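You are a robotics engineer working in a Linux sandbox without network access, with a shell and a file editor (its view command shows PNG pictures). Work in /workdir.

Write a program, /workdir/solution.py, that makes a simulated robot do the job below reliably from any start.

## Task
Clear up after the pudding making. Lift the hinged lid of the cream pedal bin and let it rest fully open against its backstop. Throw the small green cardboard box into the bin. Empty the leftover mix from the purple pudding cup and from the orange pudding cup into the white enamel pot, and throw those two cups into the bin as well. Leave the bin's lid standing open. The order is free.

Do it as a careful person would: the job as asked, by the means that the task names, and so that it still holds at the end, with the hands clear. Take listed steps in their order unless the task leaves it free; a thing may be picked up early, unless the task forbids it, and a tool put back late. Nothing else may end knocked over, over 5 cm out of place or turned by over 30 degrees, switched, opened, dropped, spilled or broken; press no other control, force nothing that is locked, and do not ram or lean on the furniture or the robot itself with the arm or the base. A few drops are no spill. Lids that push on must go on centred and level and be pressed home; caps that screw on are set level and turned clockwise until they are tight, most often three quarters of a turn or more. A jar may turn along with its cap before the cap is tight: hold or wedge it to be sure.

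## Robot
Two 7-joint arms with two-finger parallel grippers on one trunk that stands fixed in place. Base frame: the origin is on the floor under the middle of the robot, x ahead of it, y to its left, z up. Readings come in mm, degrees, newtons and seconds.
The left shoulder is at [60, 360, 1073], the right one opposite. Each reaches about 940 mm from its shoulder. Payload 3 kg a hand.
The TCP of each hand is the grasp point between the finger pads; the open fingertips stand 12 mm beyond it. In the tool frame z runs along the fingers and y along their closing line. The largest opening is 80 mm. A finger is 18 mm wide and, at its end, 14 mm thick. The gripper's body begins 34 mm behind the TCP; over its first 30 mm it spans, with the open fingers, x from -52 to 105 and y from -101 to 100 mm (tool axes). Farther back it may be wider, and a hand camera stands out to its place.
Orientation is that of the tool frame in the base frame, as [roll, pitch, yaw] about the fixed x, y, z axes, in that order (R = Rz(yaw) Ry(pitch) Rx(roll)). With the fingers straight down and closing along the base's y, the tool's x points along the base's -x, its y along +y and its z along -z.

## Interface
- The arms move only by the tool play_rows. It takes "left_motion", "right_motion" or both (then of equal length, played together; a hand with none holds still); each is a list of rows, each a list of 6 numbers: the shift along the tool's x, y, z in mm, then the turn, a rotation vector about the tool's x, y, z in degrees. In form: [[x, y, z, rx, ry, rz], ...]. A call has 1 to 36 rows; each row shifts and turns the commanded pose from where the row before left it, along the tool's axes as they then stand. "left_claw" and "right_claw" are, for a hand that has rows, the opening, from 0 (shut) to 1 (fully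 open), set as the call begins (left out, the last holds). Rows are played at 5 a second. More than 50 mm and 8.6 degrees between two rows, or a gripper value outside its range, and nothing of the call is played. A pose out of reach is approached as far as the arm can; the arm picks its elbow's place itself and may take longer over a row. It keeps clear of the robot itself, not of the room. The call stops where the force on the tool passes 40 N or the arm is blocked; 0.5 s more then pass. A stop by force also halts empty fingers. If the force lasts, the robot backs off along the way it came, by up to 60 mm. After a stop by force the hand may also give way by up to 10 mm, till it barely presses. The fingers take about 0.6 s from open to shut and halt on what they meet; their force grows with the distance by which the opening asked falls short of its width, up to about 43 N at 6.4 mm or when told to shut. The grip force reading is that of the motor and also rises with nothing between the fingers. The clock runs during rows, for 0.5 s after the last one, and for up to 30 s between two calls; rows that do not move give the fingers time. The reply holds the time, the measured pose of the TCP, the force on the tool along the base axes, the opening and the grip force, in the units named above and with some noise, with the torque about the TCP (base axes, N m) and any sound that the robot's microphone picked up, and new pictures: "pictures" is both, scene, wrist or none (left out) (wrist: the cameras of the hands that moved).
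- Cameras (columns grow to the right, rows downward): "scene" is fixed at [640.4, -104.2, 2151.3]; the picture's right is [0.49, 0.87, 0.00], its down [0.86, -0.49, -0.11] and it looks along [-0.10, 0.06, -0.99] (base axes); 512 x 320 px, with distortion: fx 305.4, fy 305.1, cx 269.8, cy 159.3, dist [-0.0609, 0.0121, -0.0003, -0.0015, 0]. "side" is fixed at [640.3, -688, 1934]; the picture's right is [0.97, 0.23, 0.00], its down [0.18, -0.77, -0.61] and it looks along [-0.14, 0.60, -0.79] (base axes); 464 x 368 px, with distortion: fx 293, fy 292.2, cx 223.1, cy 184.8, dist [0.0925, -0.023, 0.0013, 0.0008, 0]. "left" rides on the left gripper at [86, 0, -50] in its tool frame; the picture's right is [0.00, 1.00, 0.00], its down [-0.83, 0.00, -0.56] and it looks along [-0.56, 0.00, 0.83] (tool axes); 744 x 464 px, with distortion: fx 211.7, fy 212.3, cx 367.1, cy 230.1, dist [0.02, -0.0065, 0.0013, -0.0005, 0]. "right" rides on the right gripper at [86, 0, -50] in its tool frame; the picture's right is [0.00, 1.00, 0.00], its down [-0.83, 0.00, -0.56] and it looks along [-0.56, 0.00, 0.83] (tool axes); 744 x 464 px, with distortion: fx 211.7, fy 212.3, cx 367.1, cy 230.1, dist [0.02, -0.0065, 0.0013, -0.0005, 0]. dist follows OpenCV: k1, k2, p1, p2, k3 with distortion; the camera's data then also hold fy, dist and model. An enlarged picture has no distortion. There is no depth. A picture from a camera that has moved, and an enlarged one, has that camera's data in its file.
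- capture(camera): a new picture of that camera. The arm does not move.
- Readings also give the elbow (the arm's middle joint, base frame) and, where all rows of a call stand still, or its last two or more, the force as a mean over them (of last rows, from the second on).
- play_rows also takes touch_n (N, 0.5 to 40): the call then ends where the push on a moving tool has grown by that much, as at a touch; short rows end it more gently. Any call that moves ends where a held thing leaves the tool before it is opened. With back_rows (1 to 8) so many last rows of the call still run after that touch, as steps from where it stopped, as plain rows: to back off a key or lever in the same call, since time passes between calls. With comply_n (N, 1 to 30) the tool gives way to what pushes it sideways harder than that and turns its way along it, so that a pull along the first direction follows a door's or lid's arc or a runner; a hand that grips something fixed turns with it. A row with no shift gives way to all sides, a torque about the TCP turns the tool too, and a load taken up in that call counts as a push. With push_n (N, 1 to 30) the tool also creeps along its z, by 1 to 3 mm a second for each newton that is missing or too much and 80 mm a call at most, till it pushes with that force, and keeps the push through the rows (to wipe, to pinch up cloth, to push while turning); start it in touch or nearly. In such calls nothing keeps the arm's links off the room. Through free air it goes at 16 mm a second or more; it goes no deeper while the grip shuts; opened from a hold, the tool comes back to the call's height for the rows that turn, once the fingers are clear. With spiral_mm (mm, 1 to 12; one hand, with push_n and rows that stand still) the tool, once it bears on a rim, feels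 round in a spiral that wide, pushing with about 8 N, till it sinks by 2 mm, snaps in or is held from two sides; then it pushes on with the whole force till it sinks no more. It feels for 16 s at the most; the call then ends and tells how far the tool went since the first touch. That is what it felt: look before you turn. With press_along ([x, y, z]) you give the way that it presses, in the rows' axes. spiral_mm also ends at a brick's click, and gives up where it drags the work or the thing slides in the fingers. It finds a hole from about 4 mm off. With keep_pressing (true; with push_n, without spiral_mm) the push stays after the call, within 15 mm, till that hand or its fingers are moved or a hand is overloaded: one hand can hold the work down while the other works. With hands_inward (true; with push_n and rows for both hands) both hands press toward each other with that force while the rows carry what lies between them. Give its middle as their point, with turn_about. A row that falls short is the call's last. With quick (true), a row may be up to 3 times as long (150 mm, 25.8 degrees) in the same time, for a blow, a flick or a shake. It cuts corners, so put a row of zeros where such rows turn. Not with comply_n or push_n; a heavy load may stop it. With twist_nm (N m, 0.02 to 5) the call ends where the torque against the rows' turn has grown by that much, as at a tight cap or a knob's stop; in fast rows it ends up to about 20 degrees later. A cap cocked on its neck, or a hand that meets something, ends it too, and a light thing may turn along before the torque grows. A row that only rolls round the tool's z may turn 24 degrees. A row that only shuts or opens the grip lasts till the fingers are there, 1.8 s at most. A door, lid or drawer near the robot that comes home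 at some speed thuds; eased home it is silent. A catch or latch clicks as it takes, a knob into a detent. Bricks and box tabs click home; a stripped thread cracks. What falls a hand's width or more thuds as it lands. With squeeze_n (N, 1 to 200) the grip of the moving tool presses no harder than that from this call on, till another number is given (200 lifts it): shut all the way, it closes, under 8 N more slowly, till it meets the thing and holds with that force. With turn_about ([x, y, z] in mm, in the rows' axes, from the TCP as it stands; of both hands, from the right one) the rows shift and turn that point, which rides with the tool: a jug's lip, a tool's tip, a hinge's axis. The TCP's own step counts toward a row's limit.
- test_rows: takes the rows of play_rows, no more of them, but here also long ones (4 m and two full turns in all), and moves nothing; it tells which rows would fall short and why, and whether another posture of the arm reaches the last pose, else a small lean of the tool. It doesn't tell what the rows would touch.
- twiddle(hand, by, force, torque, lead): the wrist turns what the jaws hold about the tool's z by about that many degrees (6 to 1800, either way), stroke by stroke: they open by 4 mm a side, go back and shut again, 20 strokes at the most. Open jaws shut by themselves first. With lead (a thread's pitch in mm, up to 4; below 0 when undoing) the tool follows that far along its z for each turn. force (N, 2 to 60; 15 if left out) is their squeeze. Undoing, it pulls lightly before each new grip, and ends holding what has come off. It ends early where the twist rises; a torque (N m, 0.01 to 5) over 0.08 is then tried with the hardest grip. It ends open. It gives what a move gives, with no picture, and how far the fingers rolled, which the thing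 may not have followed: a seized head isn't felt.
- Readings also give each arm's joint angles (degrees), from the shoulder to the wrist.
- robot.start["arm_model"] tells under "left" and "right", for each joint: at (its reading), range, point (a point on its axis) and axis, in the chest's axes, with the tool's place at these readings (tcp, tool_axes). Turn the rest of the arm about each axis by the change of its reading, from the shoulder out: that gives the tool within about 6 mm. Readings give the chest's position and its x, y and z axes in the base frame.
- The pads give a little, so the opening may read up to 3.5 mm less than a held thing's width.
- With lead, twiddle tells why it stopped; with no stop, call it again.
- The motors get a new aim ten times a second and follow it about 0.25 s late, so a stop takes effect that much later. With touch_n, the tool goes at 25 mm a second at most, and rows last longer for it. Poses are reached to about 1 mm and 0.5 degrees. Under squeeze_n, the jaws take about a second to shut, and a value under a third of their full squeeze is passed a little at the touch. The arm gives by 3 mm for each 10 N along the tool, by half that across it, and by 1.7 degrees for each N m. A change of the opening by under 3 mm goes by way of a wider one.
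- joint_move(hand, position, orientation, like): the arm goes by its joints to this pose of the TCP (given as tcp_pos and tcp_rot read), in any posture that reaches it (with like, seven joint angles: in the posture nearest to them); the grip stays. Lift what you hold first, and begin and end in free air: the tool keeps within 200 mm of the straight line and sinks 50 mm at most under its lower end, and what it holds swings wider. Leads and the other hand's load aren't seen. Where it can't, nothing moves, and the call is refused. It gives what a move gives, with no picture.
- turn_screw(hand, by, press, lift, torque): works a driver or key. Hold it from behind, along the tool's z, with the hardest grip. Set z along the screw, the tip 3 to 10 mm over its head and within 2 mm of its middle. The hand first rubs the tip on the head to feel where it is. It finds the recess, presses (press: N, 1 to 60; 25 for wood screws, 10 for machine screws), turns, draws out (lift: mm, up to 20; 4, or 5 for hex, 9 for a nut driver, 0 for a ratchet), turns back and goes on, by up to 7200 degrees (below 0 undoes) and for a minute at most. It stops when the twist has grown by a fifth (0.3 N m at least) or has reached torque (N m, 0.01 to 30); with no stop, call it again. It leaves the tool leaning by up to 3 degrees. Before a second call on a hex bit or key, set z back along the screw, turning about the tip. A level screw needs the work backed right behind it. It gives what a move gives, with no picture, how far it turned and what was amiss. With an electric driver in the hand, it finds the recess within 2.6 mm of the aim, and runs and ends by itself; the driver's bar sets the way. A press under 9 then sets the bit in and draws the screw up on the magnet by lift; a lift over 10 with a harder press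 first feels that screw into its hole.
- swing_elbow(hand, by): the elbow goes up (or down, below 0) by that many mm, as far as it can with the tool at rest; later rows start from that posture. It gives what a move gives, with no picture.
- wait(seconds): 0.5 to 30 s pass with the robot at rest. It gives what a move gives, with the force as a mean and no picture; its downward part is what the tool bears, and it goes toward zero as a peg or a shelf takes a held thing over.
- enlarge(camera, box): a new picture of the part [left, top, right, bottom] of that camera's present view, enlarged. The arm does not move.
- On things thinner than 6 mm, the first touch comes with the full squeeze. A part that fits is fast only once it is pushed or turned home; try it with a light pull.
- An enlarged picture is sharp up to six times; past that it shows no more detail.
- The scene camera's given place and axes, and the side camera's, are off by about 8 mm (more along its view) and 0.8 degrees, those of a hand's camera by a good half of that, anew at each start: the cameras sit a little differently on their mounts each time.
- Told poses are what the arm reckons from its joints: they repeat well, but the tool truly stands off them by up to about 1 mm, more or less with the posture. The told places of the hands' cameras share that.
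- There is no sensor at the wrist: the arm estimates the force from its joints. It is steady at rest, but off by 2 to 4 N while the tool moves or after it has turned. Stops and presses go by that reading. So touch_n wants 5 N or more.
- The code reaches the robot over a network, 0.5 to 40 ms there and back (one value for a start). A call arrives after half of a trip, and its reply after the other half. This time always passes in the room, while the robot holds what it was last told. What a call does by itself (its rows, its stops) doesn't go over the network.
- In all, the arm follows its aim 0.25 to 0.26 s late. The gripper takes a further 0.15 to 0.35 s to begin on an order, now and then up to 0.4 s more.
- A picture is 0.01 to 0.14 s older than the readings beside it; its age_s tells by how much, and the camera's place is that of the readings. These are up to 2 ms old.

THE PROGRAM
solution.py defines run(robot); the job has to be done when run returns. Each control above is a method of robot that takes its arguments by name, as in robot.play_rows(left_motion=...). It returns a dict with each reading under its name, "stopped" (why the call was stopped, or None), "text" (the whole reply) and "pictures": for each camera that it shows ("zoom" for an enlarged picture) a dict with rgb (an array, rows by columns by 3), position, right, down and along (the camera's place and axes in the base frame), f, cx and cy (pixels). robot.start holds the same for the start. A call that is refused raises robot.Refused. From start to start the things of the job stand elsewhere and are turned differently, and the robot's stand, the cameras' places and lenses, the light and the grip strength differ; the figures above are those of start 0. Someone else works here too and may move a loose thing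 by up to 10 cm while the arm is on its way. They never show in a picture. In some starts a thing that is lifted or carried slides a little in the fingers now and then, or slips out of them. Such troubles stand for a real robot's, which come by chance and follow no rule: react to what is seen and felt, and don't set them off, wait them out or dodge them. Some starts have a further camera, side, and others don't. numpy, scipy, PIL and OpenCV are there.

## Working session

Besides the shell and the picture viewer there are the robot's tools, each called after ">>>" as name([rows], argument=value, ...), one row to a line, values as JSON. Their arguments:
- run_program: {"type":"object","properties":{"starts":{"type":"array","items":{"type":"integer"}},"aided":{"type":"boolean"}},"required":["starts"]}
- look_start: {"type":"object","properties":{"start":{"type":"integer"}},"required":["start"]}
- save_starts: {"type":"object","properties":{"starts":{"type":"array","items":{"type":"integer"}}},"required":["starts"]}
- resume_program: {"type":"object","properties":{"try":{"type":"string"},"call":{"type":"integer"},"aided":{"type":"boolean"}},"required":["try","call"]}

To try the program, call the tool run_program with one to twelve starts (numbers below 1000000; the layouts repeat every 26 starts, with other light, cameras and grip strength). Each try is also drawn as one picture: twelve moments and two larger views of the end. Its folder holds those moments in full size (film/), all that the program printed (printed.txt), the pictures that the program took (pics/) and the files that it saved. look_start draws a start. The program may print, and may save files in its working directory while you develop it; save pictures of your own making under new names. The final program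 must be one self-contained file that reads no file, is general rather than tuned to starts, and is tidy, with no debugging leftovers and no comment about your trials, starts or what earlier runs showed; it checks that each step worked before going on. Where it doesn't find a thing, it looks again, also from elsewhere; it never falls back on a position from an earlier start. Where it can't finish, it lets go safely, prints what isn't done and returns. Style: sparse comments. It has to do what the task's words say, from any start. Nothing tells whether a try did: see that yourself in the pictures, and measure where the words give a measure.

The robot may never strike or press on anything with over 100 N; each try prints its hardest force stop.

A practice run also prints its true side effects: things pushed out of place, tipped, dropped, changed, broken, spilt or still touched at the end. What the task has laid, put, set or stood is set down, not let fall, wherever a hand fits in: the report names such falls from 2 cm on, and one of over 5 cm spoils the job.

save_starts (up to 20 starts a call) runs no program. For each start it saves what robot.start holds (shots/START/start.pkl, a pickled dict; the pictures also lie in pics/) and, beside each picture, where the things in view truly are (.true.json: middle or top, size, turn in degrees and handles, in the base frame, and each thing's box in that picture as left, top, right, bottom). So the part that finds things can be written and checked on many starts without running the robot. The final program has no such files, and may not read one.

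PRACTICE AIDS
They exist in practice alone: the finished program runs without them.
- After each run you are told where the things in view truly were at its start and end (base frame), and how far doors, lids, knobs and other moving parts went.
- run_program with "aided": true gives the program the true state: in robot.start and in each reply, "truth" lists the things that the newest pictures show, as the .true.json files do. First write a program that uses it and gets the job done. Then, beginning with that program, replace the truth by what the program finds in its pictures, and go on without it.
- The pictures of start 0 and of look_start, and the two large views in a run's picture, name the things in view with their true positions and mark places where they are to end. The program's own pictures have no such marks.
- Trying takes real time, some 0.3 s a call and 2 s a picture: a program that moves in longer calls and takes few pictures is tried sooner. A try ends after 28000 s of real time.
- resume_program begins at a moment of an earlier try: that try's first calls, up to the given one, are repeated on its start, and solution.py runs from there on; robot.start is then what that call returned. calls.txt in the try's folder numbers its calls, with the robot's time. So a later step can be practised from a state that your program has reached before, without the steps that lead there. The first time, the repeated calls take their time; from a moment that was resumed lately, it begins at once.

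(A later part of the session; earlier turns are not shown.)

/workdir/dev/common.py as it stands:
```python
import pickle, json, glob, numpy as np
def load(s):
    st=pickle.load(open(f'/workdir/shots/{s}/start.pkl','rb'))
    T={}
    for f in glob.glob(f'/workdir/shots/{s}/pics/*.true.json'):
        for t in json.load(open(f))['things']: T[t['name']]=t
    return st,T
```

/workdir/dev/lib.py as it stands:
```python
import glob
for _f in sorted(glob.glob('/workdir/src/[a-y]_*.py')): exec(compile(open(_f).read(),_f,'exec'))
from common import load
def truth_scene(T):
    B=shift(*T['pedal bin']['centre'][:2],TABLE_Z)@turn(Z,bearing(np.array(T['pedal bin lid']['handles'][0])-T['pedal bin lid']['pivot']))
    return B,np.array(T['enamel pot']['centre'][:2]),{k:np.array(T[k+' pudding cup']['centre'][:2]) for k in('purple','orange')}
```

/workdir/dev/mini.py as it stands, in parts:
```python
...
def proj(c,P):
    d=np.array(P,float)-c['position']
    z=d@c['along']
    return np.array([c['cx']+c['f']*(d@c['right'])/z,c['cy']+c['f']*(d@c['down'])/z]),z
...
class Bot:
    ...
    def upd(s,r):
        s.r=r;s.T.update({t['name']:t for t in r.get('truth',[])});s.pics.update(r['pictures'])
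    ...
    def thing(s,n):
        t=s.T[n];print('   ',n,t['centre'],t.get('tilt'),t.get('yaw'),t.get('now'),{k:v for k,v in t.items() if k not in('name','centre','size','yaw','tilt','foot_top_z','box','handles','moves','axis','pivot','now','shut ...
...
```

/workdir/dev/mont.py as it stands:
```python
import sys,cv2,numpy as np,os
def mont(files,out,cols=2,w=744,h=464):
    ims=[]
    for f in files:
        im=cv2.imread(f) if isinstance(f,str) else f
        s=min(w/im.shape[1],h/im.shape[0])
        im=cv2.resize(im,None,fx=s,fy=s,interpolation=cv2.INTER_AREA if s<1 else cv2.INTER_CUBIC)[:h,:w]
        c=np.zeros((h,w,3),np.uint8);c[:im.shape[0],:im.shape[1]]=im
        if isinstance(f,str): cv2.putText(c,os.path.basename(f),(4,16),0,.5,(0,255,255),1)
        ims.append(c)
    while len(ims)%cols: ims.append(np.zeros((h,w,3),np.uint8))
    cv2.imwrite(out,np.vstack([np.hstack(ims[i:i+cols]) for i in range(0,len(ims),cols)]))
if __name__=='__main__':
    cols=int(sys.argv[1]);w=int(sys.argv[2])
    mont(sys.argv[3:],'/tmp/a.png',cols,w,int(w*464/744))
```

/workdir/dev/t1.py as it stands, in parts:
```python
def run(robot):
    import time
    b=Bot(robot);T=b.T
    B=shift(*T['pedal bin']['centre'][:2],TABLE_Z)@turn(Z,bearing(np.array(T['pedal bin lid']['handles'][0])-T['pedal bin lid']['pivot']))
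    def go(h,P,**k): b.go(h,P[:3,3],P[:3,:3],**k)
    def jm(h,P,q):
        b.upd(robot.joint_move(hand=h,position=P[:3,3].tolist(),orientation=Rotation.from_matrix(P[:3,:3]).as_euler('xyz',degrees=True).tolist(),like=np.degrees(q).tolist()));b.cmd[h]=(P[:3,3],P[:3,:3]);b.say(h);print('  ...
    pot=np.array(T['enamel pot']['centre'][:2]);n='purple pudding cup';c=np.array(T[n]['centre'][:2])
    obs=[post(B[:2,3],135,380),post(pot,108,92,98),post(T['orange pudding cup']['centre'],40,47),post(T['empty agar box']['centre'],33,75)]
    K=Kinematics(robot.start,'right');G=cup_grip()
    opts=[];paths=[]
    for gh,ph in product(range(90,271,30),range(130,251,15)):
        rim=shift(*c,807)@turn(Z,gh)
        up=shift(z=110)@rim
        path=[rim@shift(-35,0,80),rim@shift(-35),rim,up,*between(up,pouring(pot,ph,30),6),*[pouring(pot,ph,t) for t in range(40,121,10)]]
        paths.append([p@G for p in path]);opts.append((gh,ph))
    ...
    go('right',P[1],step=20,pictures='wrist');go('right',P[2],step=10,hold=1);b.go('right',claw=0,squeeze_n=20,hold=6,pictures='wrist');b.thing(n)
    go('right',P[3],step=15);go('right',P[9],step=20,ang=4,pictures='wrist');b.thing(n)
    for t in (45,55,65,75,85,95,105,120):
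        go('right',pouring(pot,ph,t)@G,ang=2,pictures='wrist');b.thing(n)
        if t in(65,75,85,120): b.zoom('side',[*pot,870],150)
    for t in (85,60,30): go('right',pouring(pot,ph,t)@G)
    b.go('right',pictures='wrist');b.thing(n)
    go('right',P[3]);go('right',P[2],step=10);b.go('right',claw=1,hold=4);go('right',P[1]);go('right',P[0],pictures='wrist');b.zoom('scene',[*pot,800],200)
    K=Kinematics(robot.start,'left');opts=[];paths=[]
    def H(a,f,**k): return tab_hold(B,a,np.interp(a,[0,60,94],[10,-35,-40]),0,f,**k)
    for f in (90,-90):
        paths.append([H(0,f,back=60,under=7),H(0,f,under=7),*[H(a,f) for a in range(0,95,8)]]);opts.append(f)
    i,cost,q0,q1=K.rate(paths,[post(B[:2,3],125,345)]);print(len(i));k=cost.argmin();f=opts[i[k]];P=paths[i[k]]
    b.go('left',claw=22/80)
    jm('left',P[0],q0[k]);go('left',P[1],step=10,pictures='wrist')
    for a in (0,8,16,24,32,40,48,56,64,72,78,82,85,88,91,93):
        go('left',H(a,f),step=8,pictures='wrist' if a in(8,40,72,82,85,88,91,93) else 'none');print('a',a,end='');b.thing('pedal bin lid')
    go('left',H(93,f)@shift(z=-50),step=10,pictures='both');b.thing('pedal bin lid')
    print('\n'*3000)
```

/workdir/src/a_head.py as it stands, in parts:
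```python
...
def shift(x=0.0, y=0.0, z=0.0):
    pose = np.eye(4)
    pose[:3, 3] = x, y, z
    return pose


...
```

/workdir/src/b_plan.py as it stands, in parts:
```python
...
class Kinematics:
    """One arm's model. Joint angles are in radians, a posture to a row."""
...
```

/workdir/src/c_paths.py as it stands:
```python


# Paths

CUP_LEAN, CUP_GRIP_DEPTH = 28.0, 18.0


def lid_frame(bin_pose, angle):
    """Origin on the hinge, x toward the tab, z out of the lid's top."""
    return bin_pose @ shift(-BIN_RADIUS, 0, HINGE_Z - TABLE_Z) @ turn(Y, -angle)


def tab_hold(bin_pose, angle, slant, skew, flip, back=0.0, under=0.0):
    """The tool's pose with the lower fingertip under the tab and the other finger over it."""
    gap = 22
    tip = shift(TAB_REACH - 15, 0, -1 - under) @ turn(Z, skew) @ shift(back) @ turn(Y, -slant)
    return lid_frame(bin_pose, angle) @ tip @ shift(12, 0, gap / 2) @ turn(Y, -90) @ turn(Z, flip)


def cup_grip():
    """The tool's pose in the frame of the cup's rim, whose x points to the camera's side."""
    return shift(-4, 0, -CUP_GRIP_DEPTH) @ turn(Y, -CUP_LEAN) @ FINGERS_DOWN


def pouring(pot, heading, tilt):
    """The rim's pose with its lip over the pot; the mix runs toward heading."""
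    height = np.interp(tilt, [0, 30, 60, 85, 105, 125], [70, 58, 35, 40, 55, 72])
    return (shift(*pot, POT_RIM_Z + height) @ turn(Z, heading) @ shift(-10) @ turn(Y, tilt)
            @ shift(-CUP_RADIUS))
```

>>> run_program(starts=[0], aided=true)

```text
start 0: the program ran to its end; ended at 73 s after 48 calls; force stops 0; side effects: none; picture: runs/007_start0/film.png
truly, at the start (base frame, mm): pedal bin lid middle [625.0, 166.0, 1123.0], turned to -0.0 degrees (shut 0.0, open 94.0); empty agar box middle [634.0, -64.0, 797.0], turned -65.0 degrees; pedal bin middle [626.0, 167.0, 932.0], turned -56.0 degrees; purple pudding cup middle [494.0, -436.0, 783.0], turned 91.0 degrees; enamel pot middle [806.0, -232.0, 806.0], turned -94.0 degrees; orange pudding cup middle [469.0, -226.0, 783.0], turned 19.0 degrees
truly, at the end (base frame, mm): pedal bin lid middle [749.0, 249.0, 1234.0], turned to 94.0 degrees (shut 0.0, open 94.0); empty agar box middle [634.0, -64.0, 797.0], turned -65.0 degrees; pedal bin middle [626.0, 167.0, 932.0], turned -56.0 degrees; purple pudding cup middle [493.0, -436.0, 783.0], turned 91.0 degrees; enamel pot middle [806.0, -232.0, 806.0], turned -94.0 degrees; orange pudding cup middle [469.0, -226.0, 783.0], turned 19.0 degrees; ladle middle [625.0, -517.0, 802.0], turned -101.0 degrees; spoon middle [450.0, -670.0, 769.0], turned -90.0 degrees; measuring jug middle [862.0, -505.0, 832.0], turned -80.0 degrees; kitchen scale middle [690.0, -785.0, 769.0], turned -90.0 degrees; agar box flap middle [631.0, -65.0, 835.0], turned to -0.0 degrees (shut 0.0, open 150.0)
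truly, parts that move: pedal bin lid turns from 0 (shut) to 94 (open) degrees: -0 at the start, -0 to 94 on the way, 94 at the end; agar box flap turns from 0 (shut) to 150 (open) degrees: -0 at the start, -0 to -0 on the way, -0 at the end; agar box flap turns from 0 (shut) to 150 (open) degrees: -0 at the start, -0 to -0 on the way, -0 at the end; agar box flap turns from 0 (shut) to 150 (open) degrees: -0 at the start, -0 to -0 on the way, -0 at the end; pedal turns from 0 (shut) to 6 (open) degrees: -0 at the start, -0 to -0 on the way, -0 at the end
```

```bash
cd /workdir/runs/007_start0; grep . printed.txt | sed 's/purple pudding cup//; s/pedal bin lid//; s/None//g' | tr -s ' ' | awk '/^ \[|^a /{printf " |%s",$0;next}{printf "\n%s",$0}'; cd pics; python3 /workdir/dev/mont.py 4 465 $(ls *right.png *zoom.png | grep -v 000_ | sort)
```

```text
0.28883668199999996 118 2.4970866719224283 (150, 250) [ -21. 49. 22. 87. 90. 69. -137.]
2.7 [527.1, -455.7, 868.7] F [0.4, 0.2, -1.2] gap 80.0 0.2 q [25, 27, -41, 120, 25, 70, -2] 
 wanted [ 28. 28. -44. 120. 26. 71. -3.]
4.0 [527.6, -454.9, 789.2] F [1.3, -1.4, -0.3] gap 80.0 0.0 q [21, 37, -35, 118, 32, 64, -6] 
5.5 [497.3, -438.1, 788.6] F [0.9, 0.3, -1.5] gap 80.0 0.1 q [25, 33, -37, 126, 32, 60, -6] 
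8.4 [497.4, -438.2, 788.9] F [0.2, -0.9, -2.2] gap 65.3 19.4 q [25, 33, -37, 126, 32, 60, -6]  | [494.0, -436.0, 783.0] 0 91.0 
10.6 [496.9, -437.5, 898.5] F [1.3, -0.8, -2.1] gap 65.3 19.5 q [30, 17, -44, 127, 20, 70, 3] 
16.3 [825.1, -178.8, 916.0] F [1.1, 0.3, 0.0] gap 65.3 18.9 q [22, 56, -17, 56, 17, 68, -63]  | [825.0, -180.0, 909.0] 30 -173.0 
18.4 [823.6, -182.4, 916.3] F [1.1, 0.4, -0.3] gap 65.3 19.4 q [17, 49, -10, 70, 27, 55, -74]  | [824.0, -182.0, 909.0] 45 -177.0 
20.2 [823.0, -185.5, 915.4] F [0.2, -0.4, 2.2] gap 65.3 18.8 q [12, 46, -4, 76, 36, 49, -82]  | [824.0, -184.0, 909.0] 55 179.0 
21.7 [821.0, -190.4, 918.9] F [1.7, 0.0, 1.9] gap 65.3 19.2 q [6, 45, 2, 80, 46, 46, -93]  | [822.0, -188.0, 913.0] 65 174.0 
23.4 [819.4, -195.2, 926.3] F [0.7, -0.4, 1.0] gap 65.3 19.1 q [0, 44, 9, 83, 55, 46, -103]  | [821.0, -191.0, 921.0] 75 169.0 
25.0 [817.1, -201.8, 933.8] F [2.7, 1.6, 2.2] gap 65.3 18.8 q [-5, 44, 12, 85, 66, 48, -113]  | [819.0, -197.0, 929.0] 85 163.0 
26.5 [814.3, -209.5, 944.0] F [1.3, -0.1, 2.7] gap 65.3 19.6 q [-11, 44, 17, 86, 74, 53, -122]  | [816.0, -204.0, 940.0] 95 157.0 
28.1 [811.3, -216.8, 952.7] F [1.5, -1.4, 3.6] gap 65.3 18.5 q [-16, 46, 21, 87, 81, 58, -129]  | [813.0, -211.0, 950.0] 105 151.0 
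30.2 [806.8, -228.4, 965.7] F [2.1, -0.2, 4.0] gap 65.3 18.0 q [-23, 50, 25, 87, 88, 68, -137]  | [809.0, -222.0, 965.0] 120 143.0 
31.9 [817.0, -202.2, 933.5] F [2.0, -0.9, 2.7] gap 65.3 18.8 q [-6, 44, 13, 85, 65, 48, -113] 
33.2 [821.6, -187.4, 914.6] F [2.0, 0.7, 2.1] gap 65.3 18.2 q [9, 46, -1, 79, 40, 47, -87] 
34.5 [824.6, -179.5, 916.0] F [1.3, -0.8, 1.3] gap 65.3 19.2 q [21, 56, -15, 56, 15, 68, -63] 
35.2 [824.7, -179.2, 915.5] F [0.9, -0.9, 0.6] gap 65.3 19.3 q [21, 56, -15, 56, 16, 69, -63]  | [825.0, -180.0, 909.0] 30 -173.0 
38.3 [496.9, -437.6, 899.0] F [0.2, -0.3, -0.8] gap 65.3 18.7 q [29, 17, -43, 127, 20, 70, 3] 
41.1 [497.1, -437.8, 789.4] F [0.8, 0.3, -0.8] gap 65.3 18.8 q [24, 33, -36, 126, 31, 60, -6] 
42.8 [497.0, -437.9, 789.2] F [0.7, 0.5, -0.4] gap 80.0 0.2 q [24, 33, -36, 126, 31, 60, -6] 
43.6 [527.3, -455.4, 788.4] F [1.0, -0.1, -0.9] gap 80.0 0.0 q [20, 37, -35, 118, 31, 64, -6] 
44.5 [527.6, -455.4, 868.4] F [-0.2, -0.4, -1.3] gap 80.0 0.0 q [25, 27, -41, 120, 25, 70, -2] 
11
46.1 [322.9, 92.7, 1481.0] F [1.7, 2.3, 1.0] gap 21.6 0.0 q [27, -12, 14, 66, 3, 125, 42] 
48.9 [457.7, 55.1, 1114.5] F [0.6, -1.2, 3.7] gap 21.6 0.0 q [38, -4, 22, 134, -79, 86, 40] 
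 wanted [ 47. -4. 13. 134. -79. 86. 41.]
50.8 [507.4, 88.9, 1114.1] F [0.4, -2.0, 1.9] gap 21.6 0.1 q [34, -4, 18, 134, -84, 79, 40] 
51.6 [507.6, 88.8, 1120.5] F [0.9, -1.7, 2.1] gap 21.6 0.2 q [34, -4, 18, 134, -84, 79, 39]  |a 0 [625.0, 166.0, 1123.0] -0.0 
53.1 [509.9, 90.1, 1157.3] F [3.1, -0.3, 0.3] gap 21.6 0.3 q [33, -8, 18, 132, -81, 77, 33]  |a 8 [628.0, 168.0, 1140.0] 7.6 
54.6 [516.1, 93.8, 1192.5] F [1.2, 0.6, -1.7] gap 21.6 0.4 q [33, -11, 16, 130, -78, 75, 27]  |a 16 [632.0, 171.0, 1156.0] 15.3 
56.1 [526.8, 101.9, 1226.4] F [0.4, -0.6, 1.1] gap 21.6 0.6 q [32, -13, 15, 127, -76, 73, 22]  |a 24 [638.0, 175.0, 1172.0] 23.3 
57.6 [541.3, 110.6, 1258.6] F [-0.6, -1.3, -0.8] gap 21.6 0.4 q [31, -14, 13, 123, -74, 71, 16]  |a 32 [647.0, 181.0, 1187.0] 31.4 
59.2 [559.1, 122.1, 1288.2] F [-0.6, -1.3, 1.0] gap 21.6 0.8 q [30, -14, 11, 119, -71, 70, 10]  |a 40 [656.0, 187.0, 1200.0] 39.4 
60.7 [580.2, 136.4, 1313.6] F [0.2, -0.1, 1.2] gap 21.6 0.3 q [29, -13, 9, 115, -69, 68, 5]  |a 48 [668.0, 195.0, 1211.0] 47.3 
62.2 [604.3, 152.5, 1336.4] F [-0.8, -1.1, 0.1] gap 21.6 0.6 q [28, -11, 7, 110, -67, 66, 0]  |a 56 [680.0, 203.0, 1221.0] 55.4 
63.7 [630.5, 170.3, 1355.2] F [-0.6, -2.2, -0.7] gap 21.6 0.0 q [26, -8, 4, 104, -61, 65, -8]  |a 64 [693.0, 212.0, 1228.0] 63.3 
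65.2 [660.1, 189.3, 1368.9] F [-1.0, -0.4, 1.0] gap 21.6 0.7 q [25, -4, 2, 95, -51, 66, -17]  |a 72 [708.0, 221.0, 1233.0] 71.3 
66.6 [682.4, 204.8, 1375.8] F [-0.1, -1.0, 1.1] gap 21.6 0.1 q [24, 1, 0, 88, -44, 67, -24]  |a 78 [719.0, 229.0, 1235.0] 77.3 
67.7 [698.3, 214.7, 1379.1] F [-0.5, 0.4, -0.1] gap 21.6 0.0 q [22, 4, -1, 82, -40, 69, -28]  |a 82 [726.0, 233.0, 1236.0] 81.3 
68.6 [710.2, 223.0, 1380.9] F [1.3, 0.4, 0.8] gap 21.6 0.2 q [22, 7, -1, 77, -36, 70, -31]  |a 85 [731.0, 237.0, 1236.0] 84.4 
69.7 [721.8, 230.5, 1382.1] F [-0.7, -0.7, 1.0] gap 21.6 0.0 q [20, 10, -2, 72, -33, 73, -35]  |a 88 [737.0, 241.0, 1236.0] 87.3 
70.6 [733.0, 238.4, 1382.0] F [0.4, 0.2, -1.4] gap 21.6 0.1 q [19, 13, -2, 67, -30, 75, -38]  |a 91 [742.0, 244.0, 1235.0] 90.3 
71.5 [741.3, 243.4, 1382.1] F [1.0, -1.7, 2.5] gap 21.6 0.1 q [18, 16, -2, 62, -28, 77, -40]  |a 93 [747.0, 247.0, 1234.0] 92.6 
73.1 [716.8, 227.4, 1421.6] F [1.1, -0.5, -1.0] gap 21.6 0.1 q [20, 16, -1, 55, -29, 85, -40]  | [749.0, 249.0, 1234.0] 94.0 
```

View /tmp/a.png

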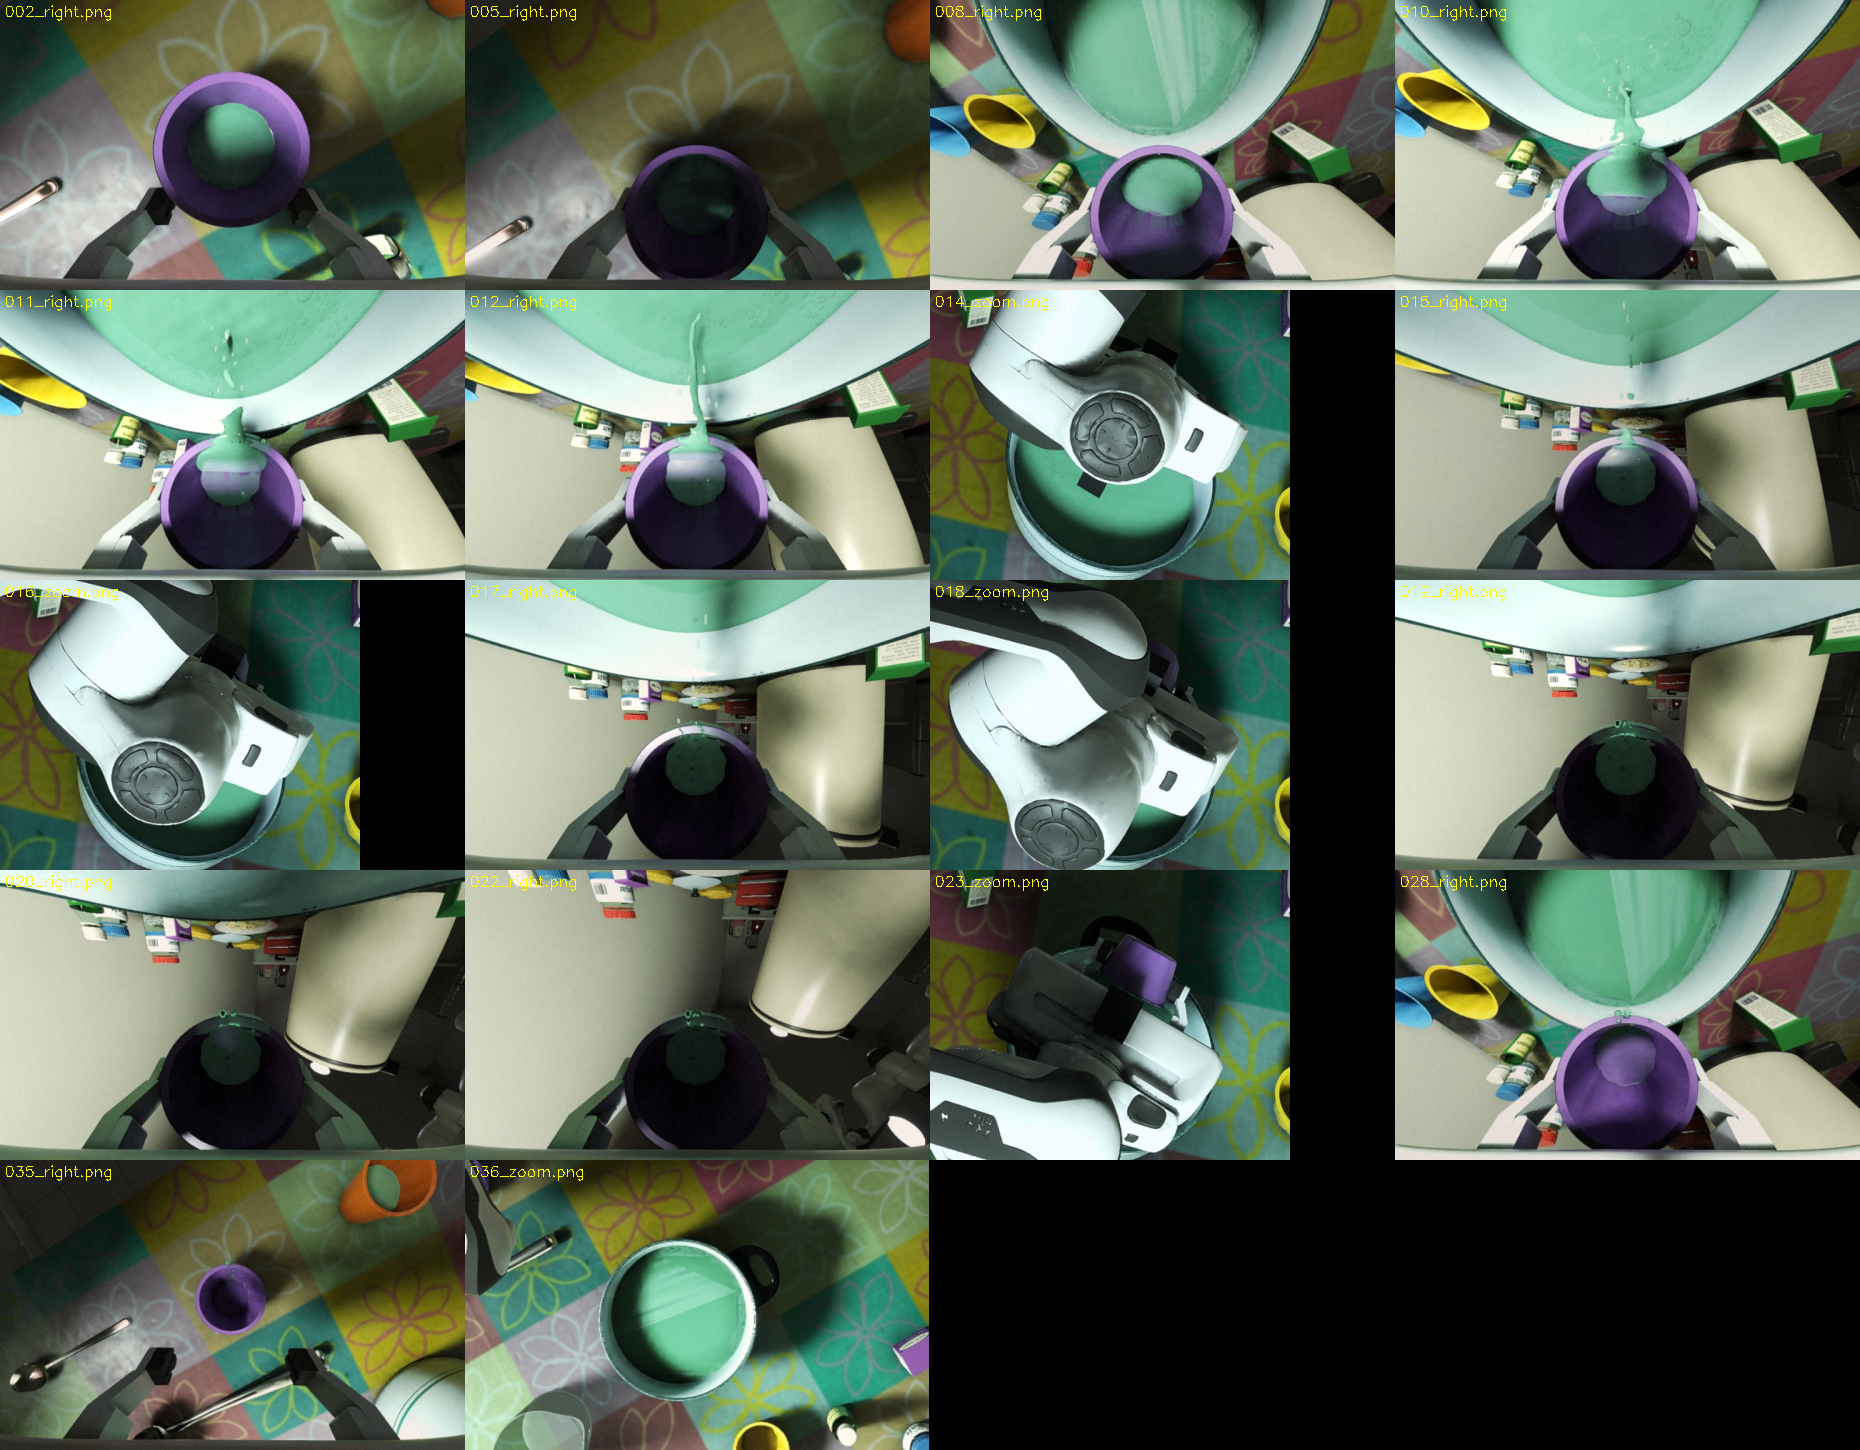

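```bash
cd /workdir/runs/007_start0/pics; L=($(ls *left.png)); python3 /workdir/dev/mont.py 3 520 ${L[1]} ${L[3]} ${L[4]} ${L[-2]} ${L[-1]} $(ls *scene.png | tail -1)
```

```text
(no output)
```

View /tmp/a.png

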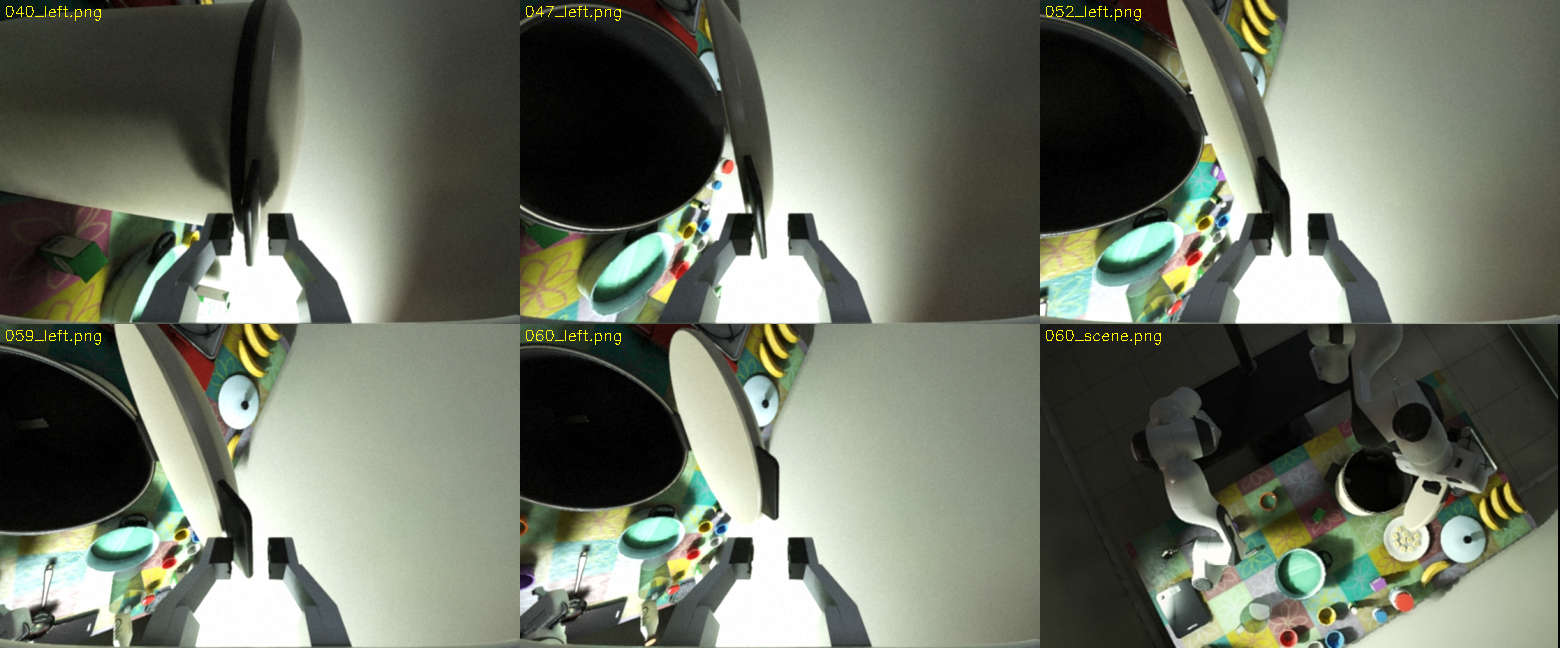

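```bash
cd /workdir; python3 - <<'E'
s=open('dev/t1.py').read()
a=s.index("    pot=np.array");b=s.index("    K=Kinematics(robot.start,'left')");c=s.index("    for a in (0,8,16")
s=s[:a]+s[b:c]+'''
    for a in (0,12,24,36,48,60,72,80): go('left',H(a,f),step=15)
    for a in (72,84,78,88,82,90,84,92,86,93,87,95,96,98,90):
        go('left',H(a,f),step=5,hold=5);b.upd(robot.capture(camera='scene'));print('a',a,end='');b.thing('pedal bin lid');b.thing('pedal bin')
    print('\\n'*3000)
'''
s=s.replace("[10,-35,-40]),0,f,**k)","[10,-35,-50]),0,f,**k)@shift(0,-f/90*24)").replace("claw=22/80","claw=70/80")
open('dev/t2.py','w').write(s)
E
cat dev/mini.py src/a_head.py src/b_plan.py src/c_paths.py dev/t2.py > solution.py; cd dev; python3 -c "
from lib import *
for f in (90,-90):print((tab_hold(np.eye(4),0,0,0,f)@shift(0,-f/90*24))[:3,3])"
```

```text
[ 1.44000000e+02 -2.66453526e-15  3.83000000e+02]
[1.44000000e+02 2.66453526e-15 3.83000000e+02]
```

>>> run_program(starts=[0], aided=true)

```text
start 0: the program ran to its end; ended at 59 s after 41 calls; force stops 0; side effects: none; picture: runs/008_start0/film.png
truly, at the start (base frame, mm): pedal bin lid middle [625.0, 166.0, 1123.0], turned to -0.0 degrees (shut 0.0, open 94.0); empty agar box middle [634.0, -64.0, 797.0], turned -65.0 degrees; pedal bin middle [626.0, 167.0, 932.0], turned -56.0 degrees; purple pudding cup middle [494.0, -436.0, 783.0], turned 91.0 degrees; enamel pot middle [806.0, -232.0, 806.0], turned -94.0 degrees; orange pudding cup middle [469.0, -226.0, 783.0], turned 19.0 degrees
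truly, at the end (base frame, mm): pedal bin lid middle [750.0, 249.0, 1234.0], turned to 94.0 degrees (shut 0.0, open 94.0); empty agar box middle [634.0, -64.0, 797.0], turned -65.0 degrees; pedal bin middle [626.0, 167.0, 932.0], turned -57.0 degrees; purple pudding cup middle [494.0, -436.0, 783.0], turned 91.0 degrees; enamel pot middle [806.0, -232.0, 806.0], turned -94.0 degrees; orange pudding cup middle [469.0, -226.0, 783.0], turned 19.0 degrees
truly, parts that move: pedal bin lid turns from 0 (shut) to 94 (open) degrees: -0 at the start, -0 to 94 on the way, 94 at the end; pedal turns from 0 (shut) to 6 (open) degrees: -0 at the start, -0 to -0 on the way, -0 at the end; agar box flap turns from 0 (shut) to 150 (open) degrees: -0 at the start, -0 to -0 on the way, -0 at the end
```

```bash
cd /workdir/runs/008_start0; grep . printed.txt | sed 's/pedal bin lid//; s/pedal bin//; s/None//g; s/gap.*q \[[^]]*\]//' | tr -s ' ' | awk '/^ \[|^a /{printf " |%s",$0;next}{printf "\n%s",$0}' | tail -16
```

```text
15.4 [701.4, 217.0, 1397.4] F [-1.0, -1.0, 1.0] 
18.6 [669.9, 196.1, 1389.1] F [0.0, -0.9, 0.9]  |a 72 [722.0, 231.0, 1235.0] 79.4  | [626.0, 167.0, 932.0] 0 -56.0 
22.5 [716.7, 227.3, 1399.0] F [-0.5, -0.6, 1.2]  |a 84 [730.0, 236.0, 1236.0] 83.3  | [626.0, 167.0, 932.0] 0 -56.0 
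25.2 [693.3, 211.5, 1395.5] F [0.7, 0.8, 1.0]  |a 78 [730.0, 236.0, 1236.0] 83.3  | [626.0, 167.0, 932.0] 0 -56.0 
28.7 [732.3, 238.1, 1400.0] F [0.7, -0.3, 1.2]  |a 88 [737.0, 241.0, 1236.0] 87.3  | [626.0, 167.0, 932.0] 0 -56.0 
31.5 [708.4, 222.3, 1398.7] F [0.4, -2.0, -1.2]  |a 82 [737.0, 241.0, 1236.0] 87.3  | [626.0, 167.0, 932.0] 0 -56.0 
34.6 [740.7, 243.8, 1400.6] F [0.3, -1.3, 0.6]  |a 90 [741.0, 243.0, 1235.0] 89.4  | [626.0, 167.0, 932.0] 0 -56.0 
37.3 [716.6, 227.7, 1399.5] F [1.9, -0.9, 0.9]  |a 84 [741.0, 243.0, 1235.0] 89.4  | [626.0, 167.0, 932.0] 0 -56.0 
40.4 [748.9, 248.5, 1400.0] F [-0.6, 1.4, -0.8]  |a 92 [745.0, 246.0, 1235.0] 91.5  | [626.0, 167.0, 932.0] 0 -56.0 
43.2 [724.8, 232.7, 1400.6] F [0.3, 0.8, 1.3]  |a 86 [745.0, 246.0, 1235.0] 91.5  | [626.0, 167.0, 932.0] 0 -56.0 
46.1 [752.5, 251.0, 1399.8] F [0.0, -0.4, 0.4]  |a 93 [749.0, 249.0, 1234.0] 94.0  | [626.0, 167.0, 932.0] 0 -56.0 
48.8 [728.8, 235.3, 1400.5] F [0.7, -1.9, 0.8]  |a 87 [749.0, 249.0, 1234.0] 94.0  | [626.0, 167.0, 932.0] 0 -56.0 
51.9 [760.4, 256.3, 1398.9] F [-2.8, -4.0, 1.3]  |a 95 [749.0, 249.0, 1234.0] 94.0  | [626.0, 167.0, 932.0] 0 -56.0 
53.9 [763.6, 257.9, 1398.5] F [-2.4, -3.4, 0.6]  |a 96 [751.0, 250.0, 1234.0] 94.0  | [627.0, 168.0, 933.0] 0 -57.0 
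56.0 [772.3, 263.1, 1397.5] F [-4.5, -4.0, 1.5]  |a 98 [757.0, 253.0, 1233.0] 94.0  | [629.0, 169.0, 935.0] 1 -57.0 
59.1 [740.4, 243.2, 1400.2] F [-0.4, -1.2, 0.7]  |a 90 [750.0, 249.0, 1234.0] 94.0  | [626.0, 167.0, 932.0] 0 -57.0 
```

```bash
cd /workdir/dev; cat > p.py <<'E'
from lib import *
from mini import proj
ims=[]
for s in range(26):
    st,T=load(s);B,pot,cups=truth_scene(T);c=st['pictures']['right']
    xs,ys=np.meshgrid(np.arange(950,230,-3.),np.arange(260,-720,-3.),indexing='ij')
    u,z=proj(c,np.stack([xs,ys,xs*0+780],-1));im=cv2.remap(c['rgb'],u[0].astype('f'),u[1].astype('f'),cv2.INTER_CUBIC)
    for p in cups.values():cv2.circle(im,(int((260-p[1])/3),int((950-p[0])/3)),25,(255,255,0),1)
    cv2.putText(im,str(s),(5,20),0,.7,(255,0,0),2);ims.append(im)
ims=[ims[i] for i in (0,2,4,5,8,9,10,11,12,13,15,16,17,18,20,22,23,25)]
cv2.imwrite('/tmp/a.png',np.vstack([np.hstack(ims[i:i+6]) for i in range(0,18,6)])[...,::-1])
E
python3 p.py
```

```text
(no output)
```

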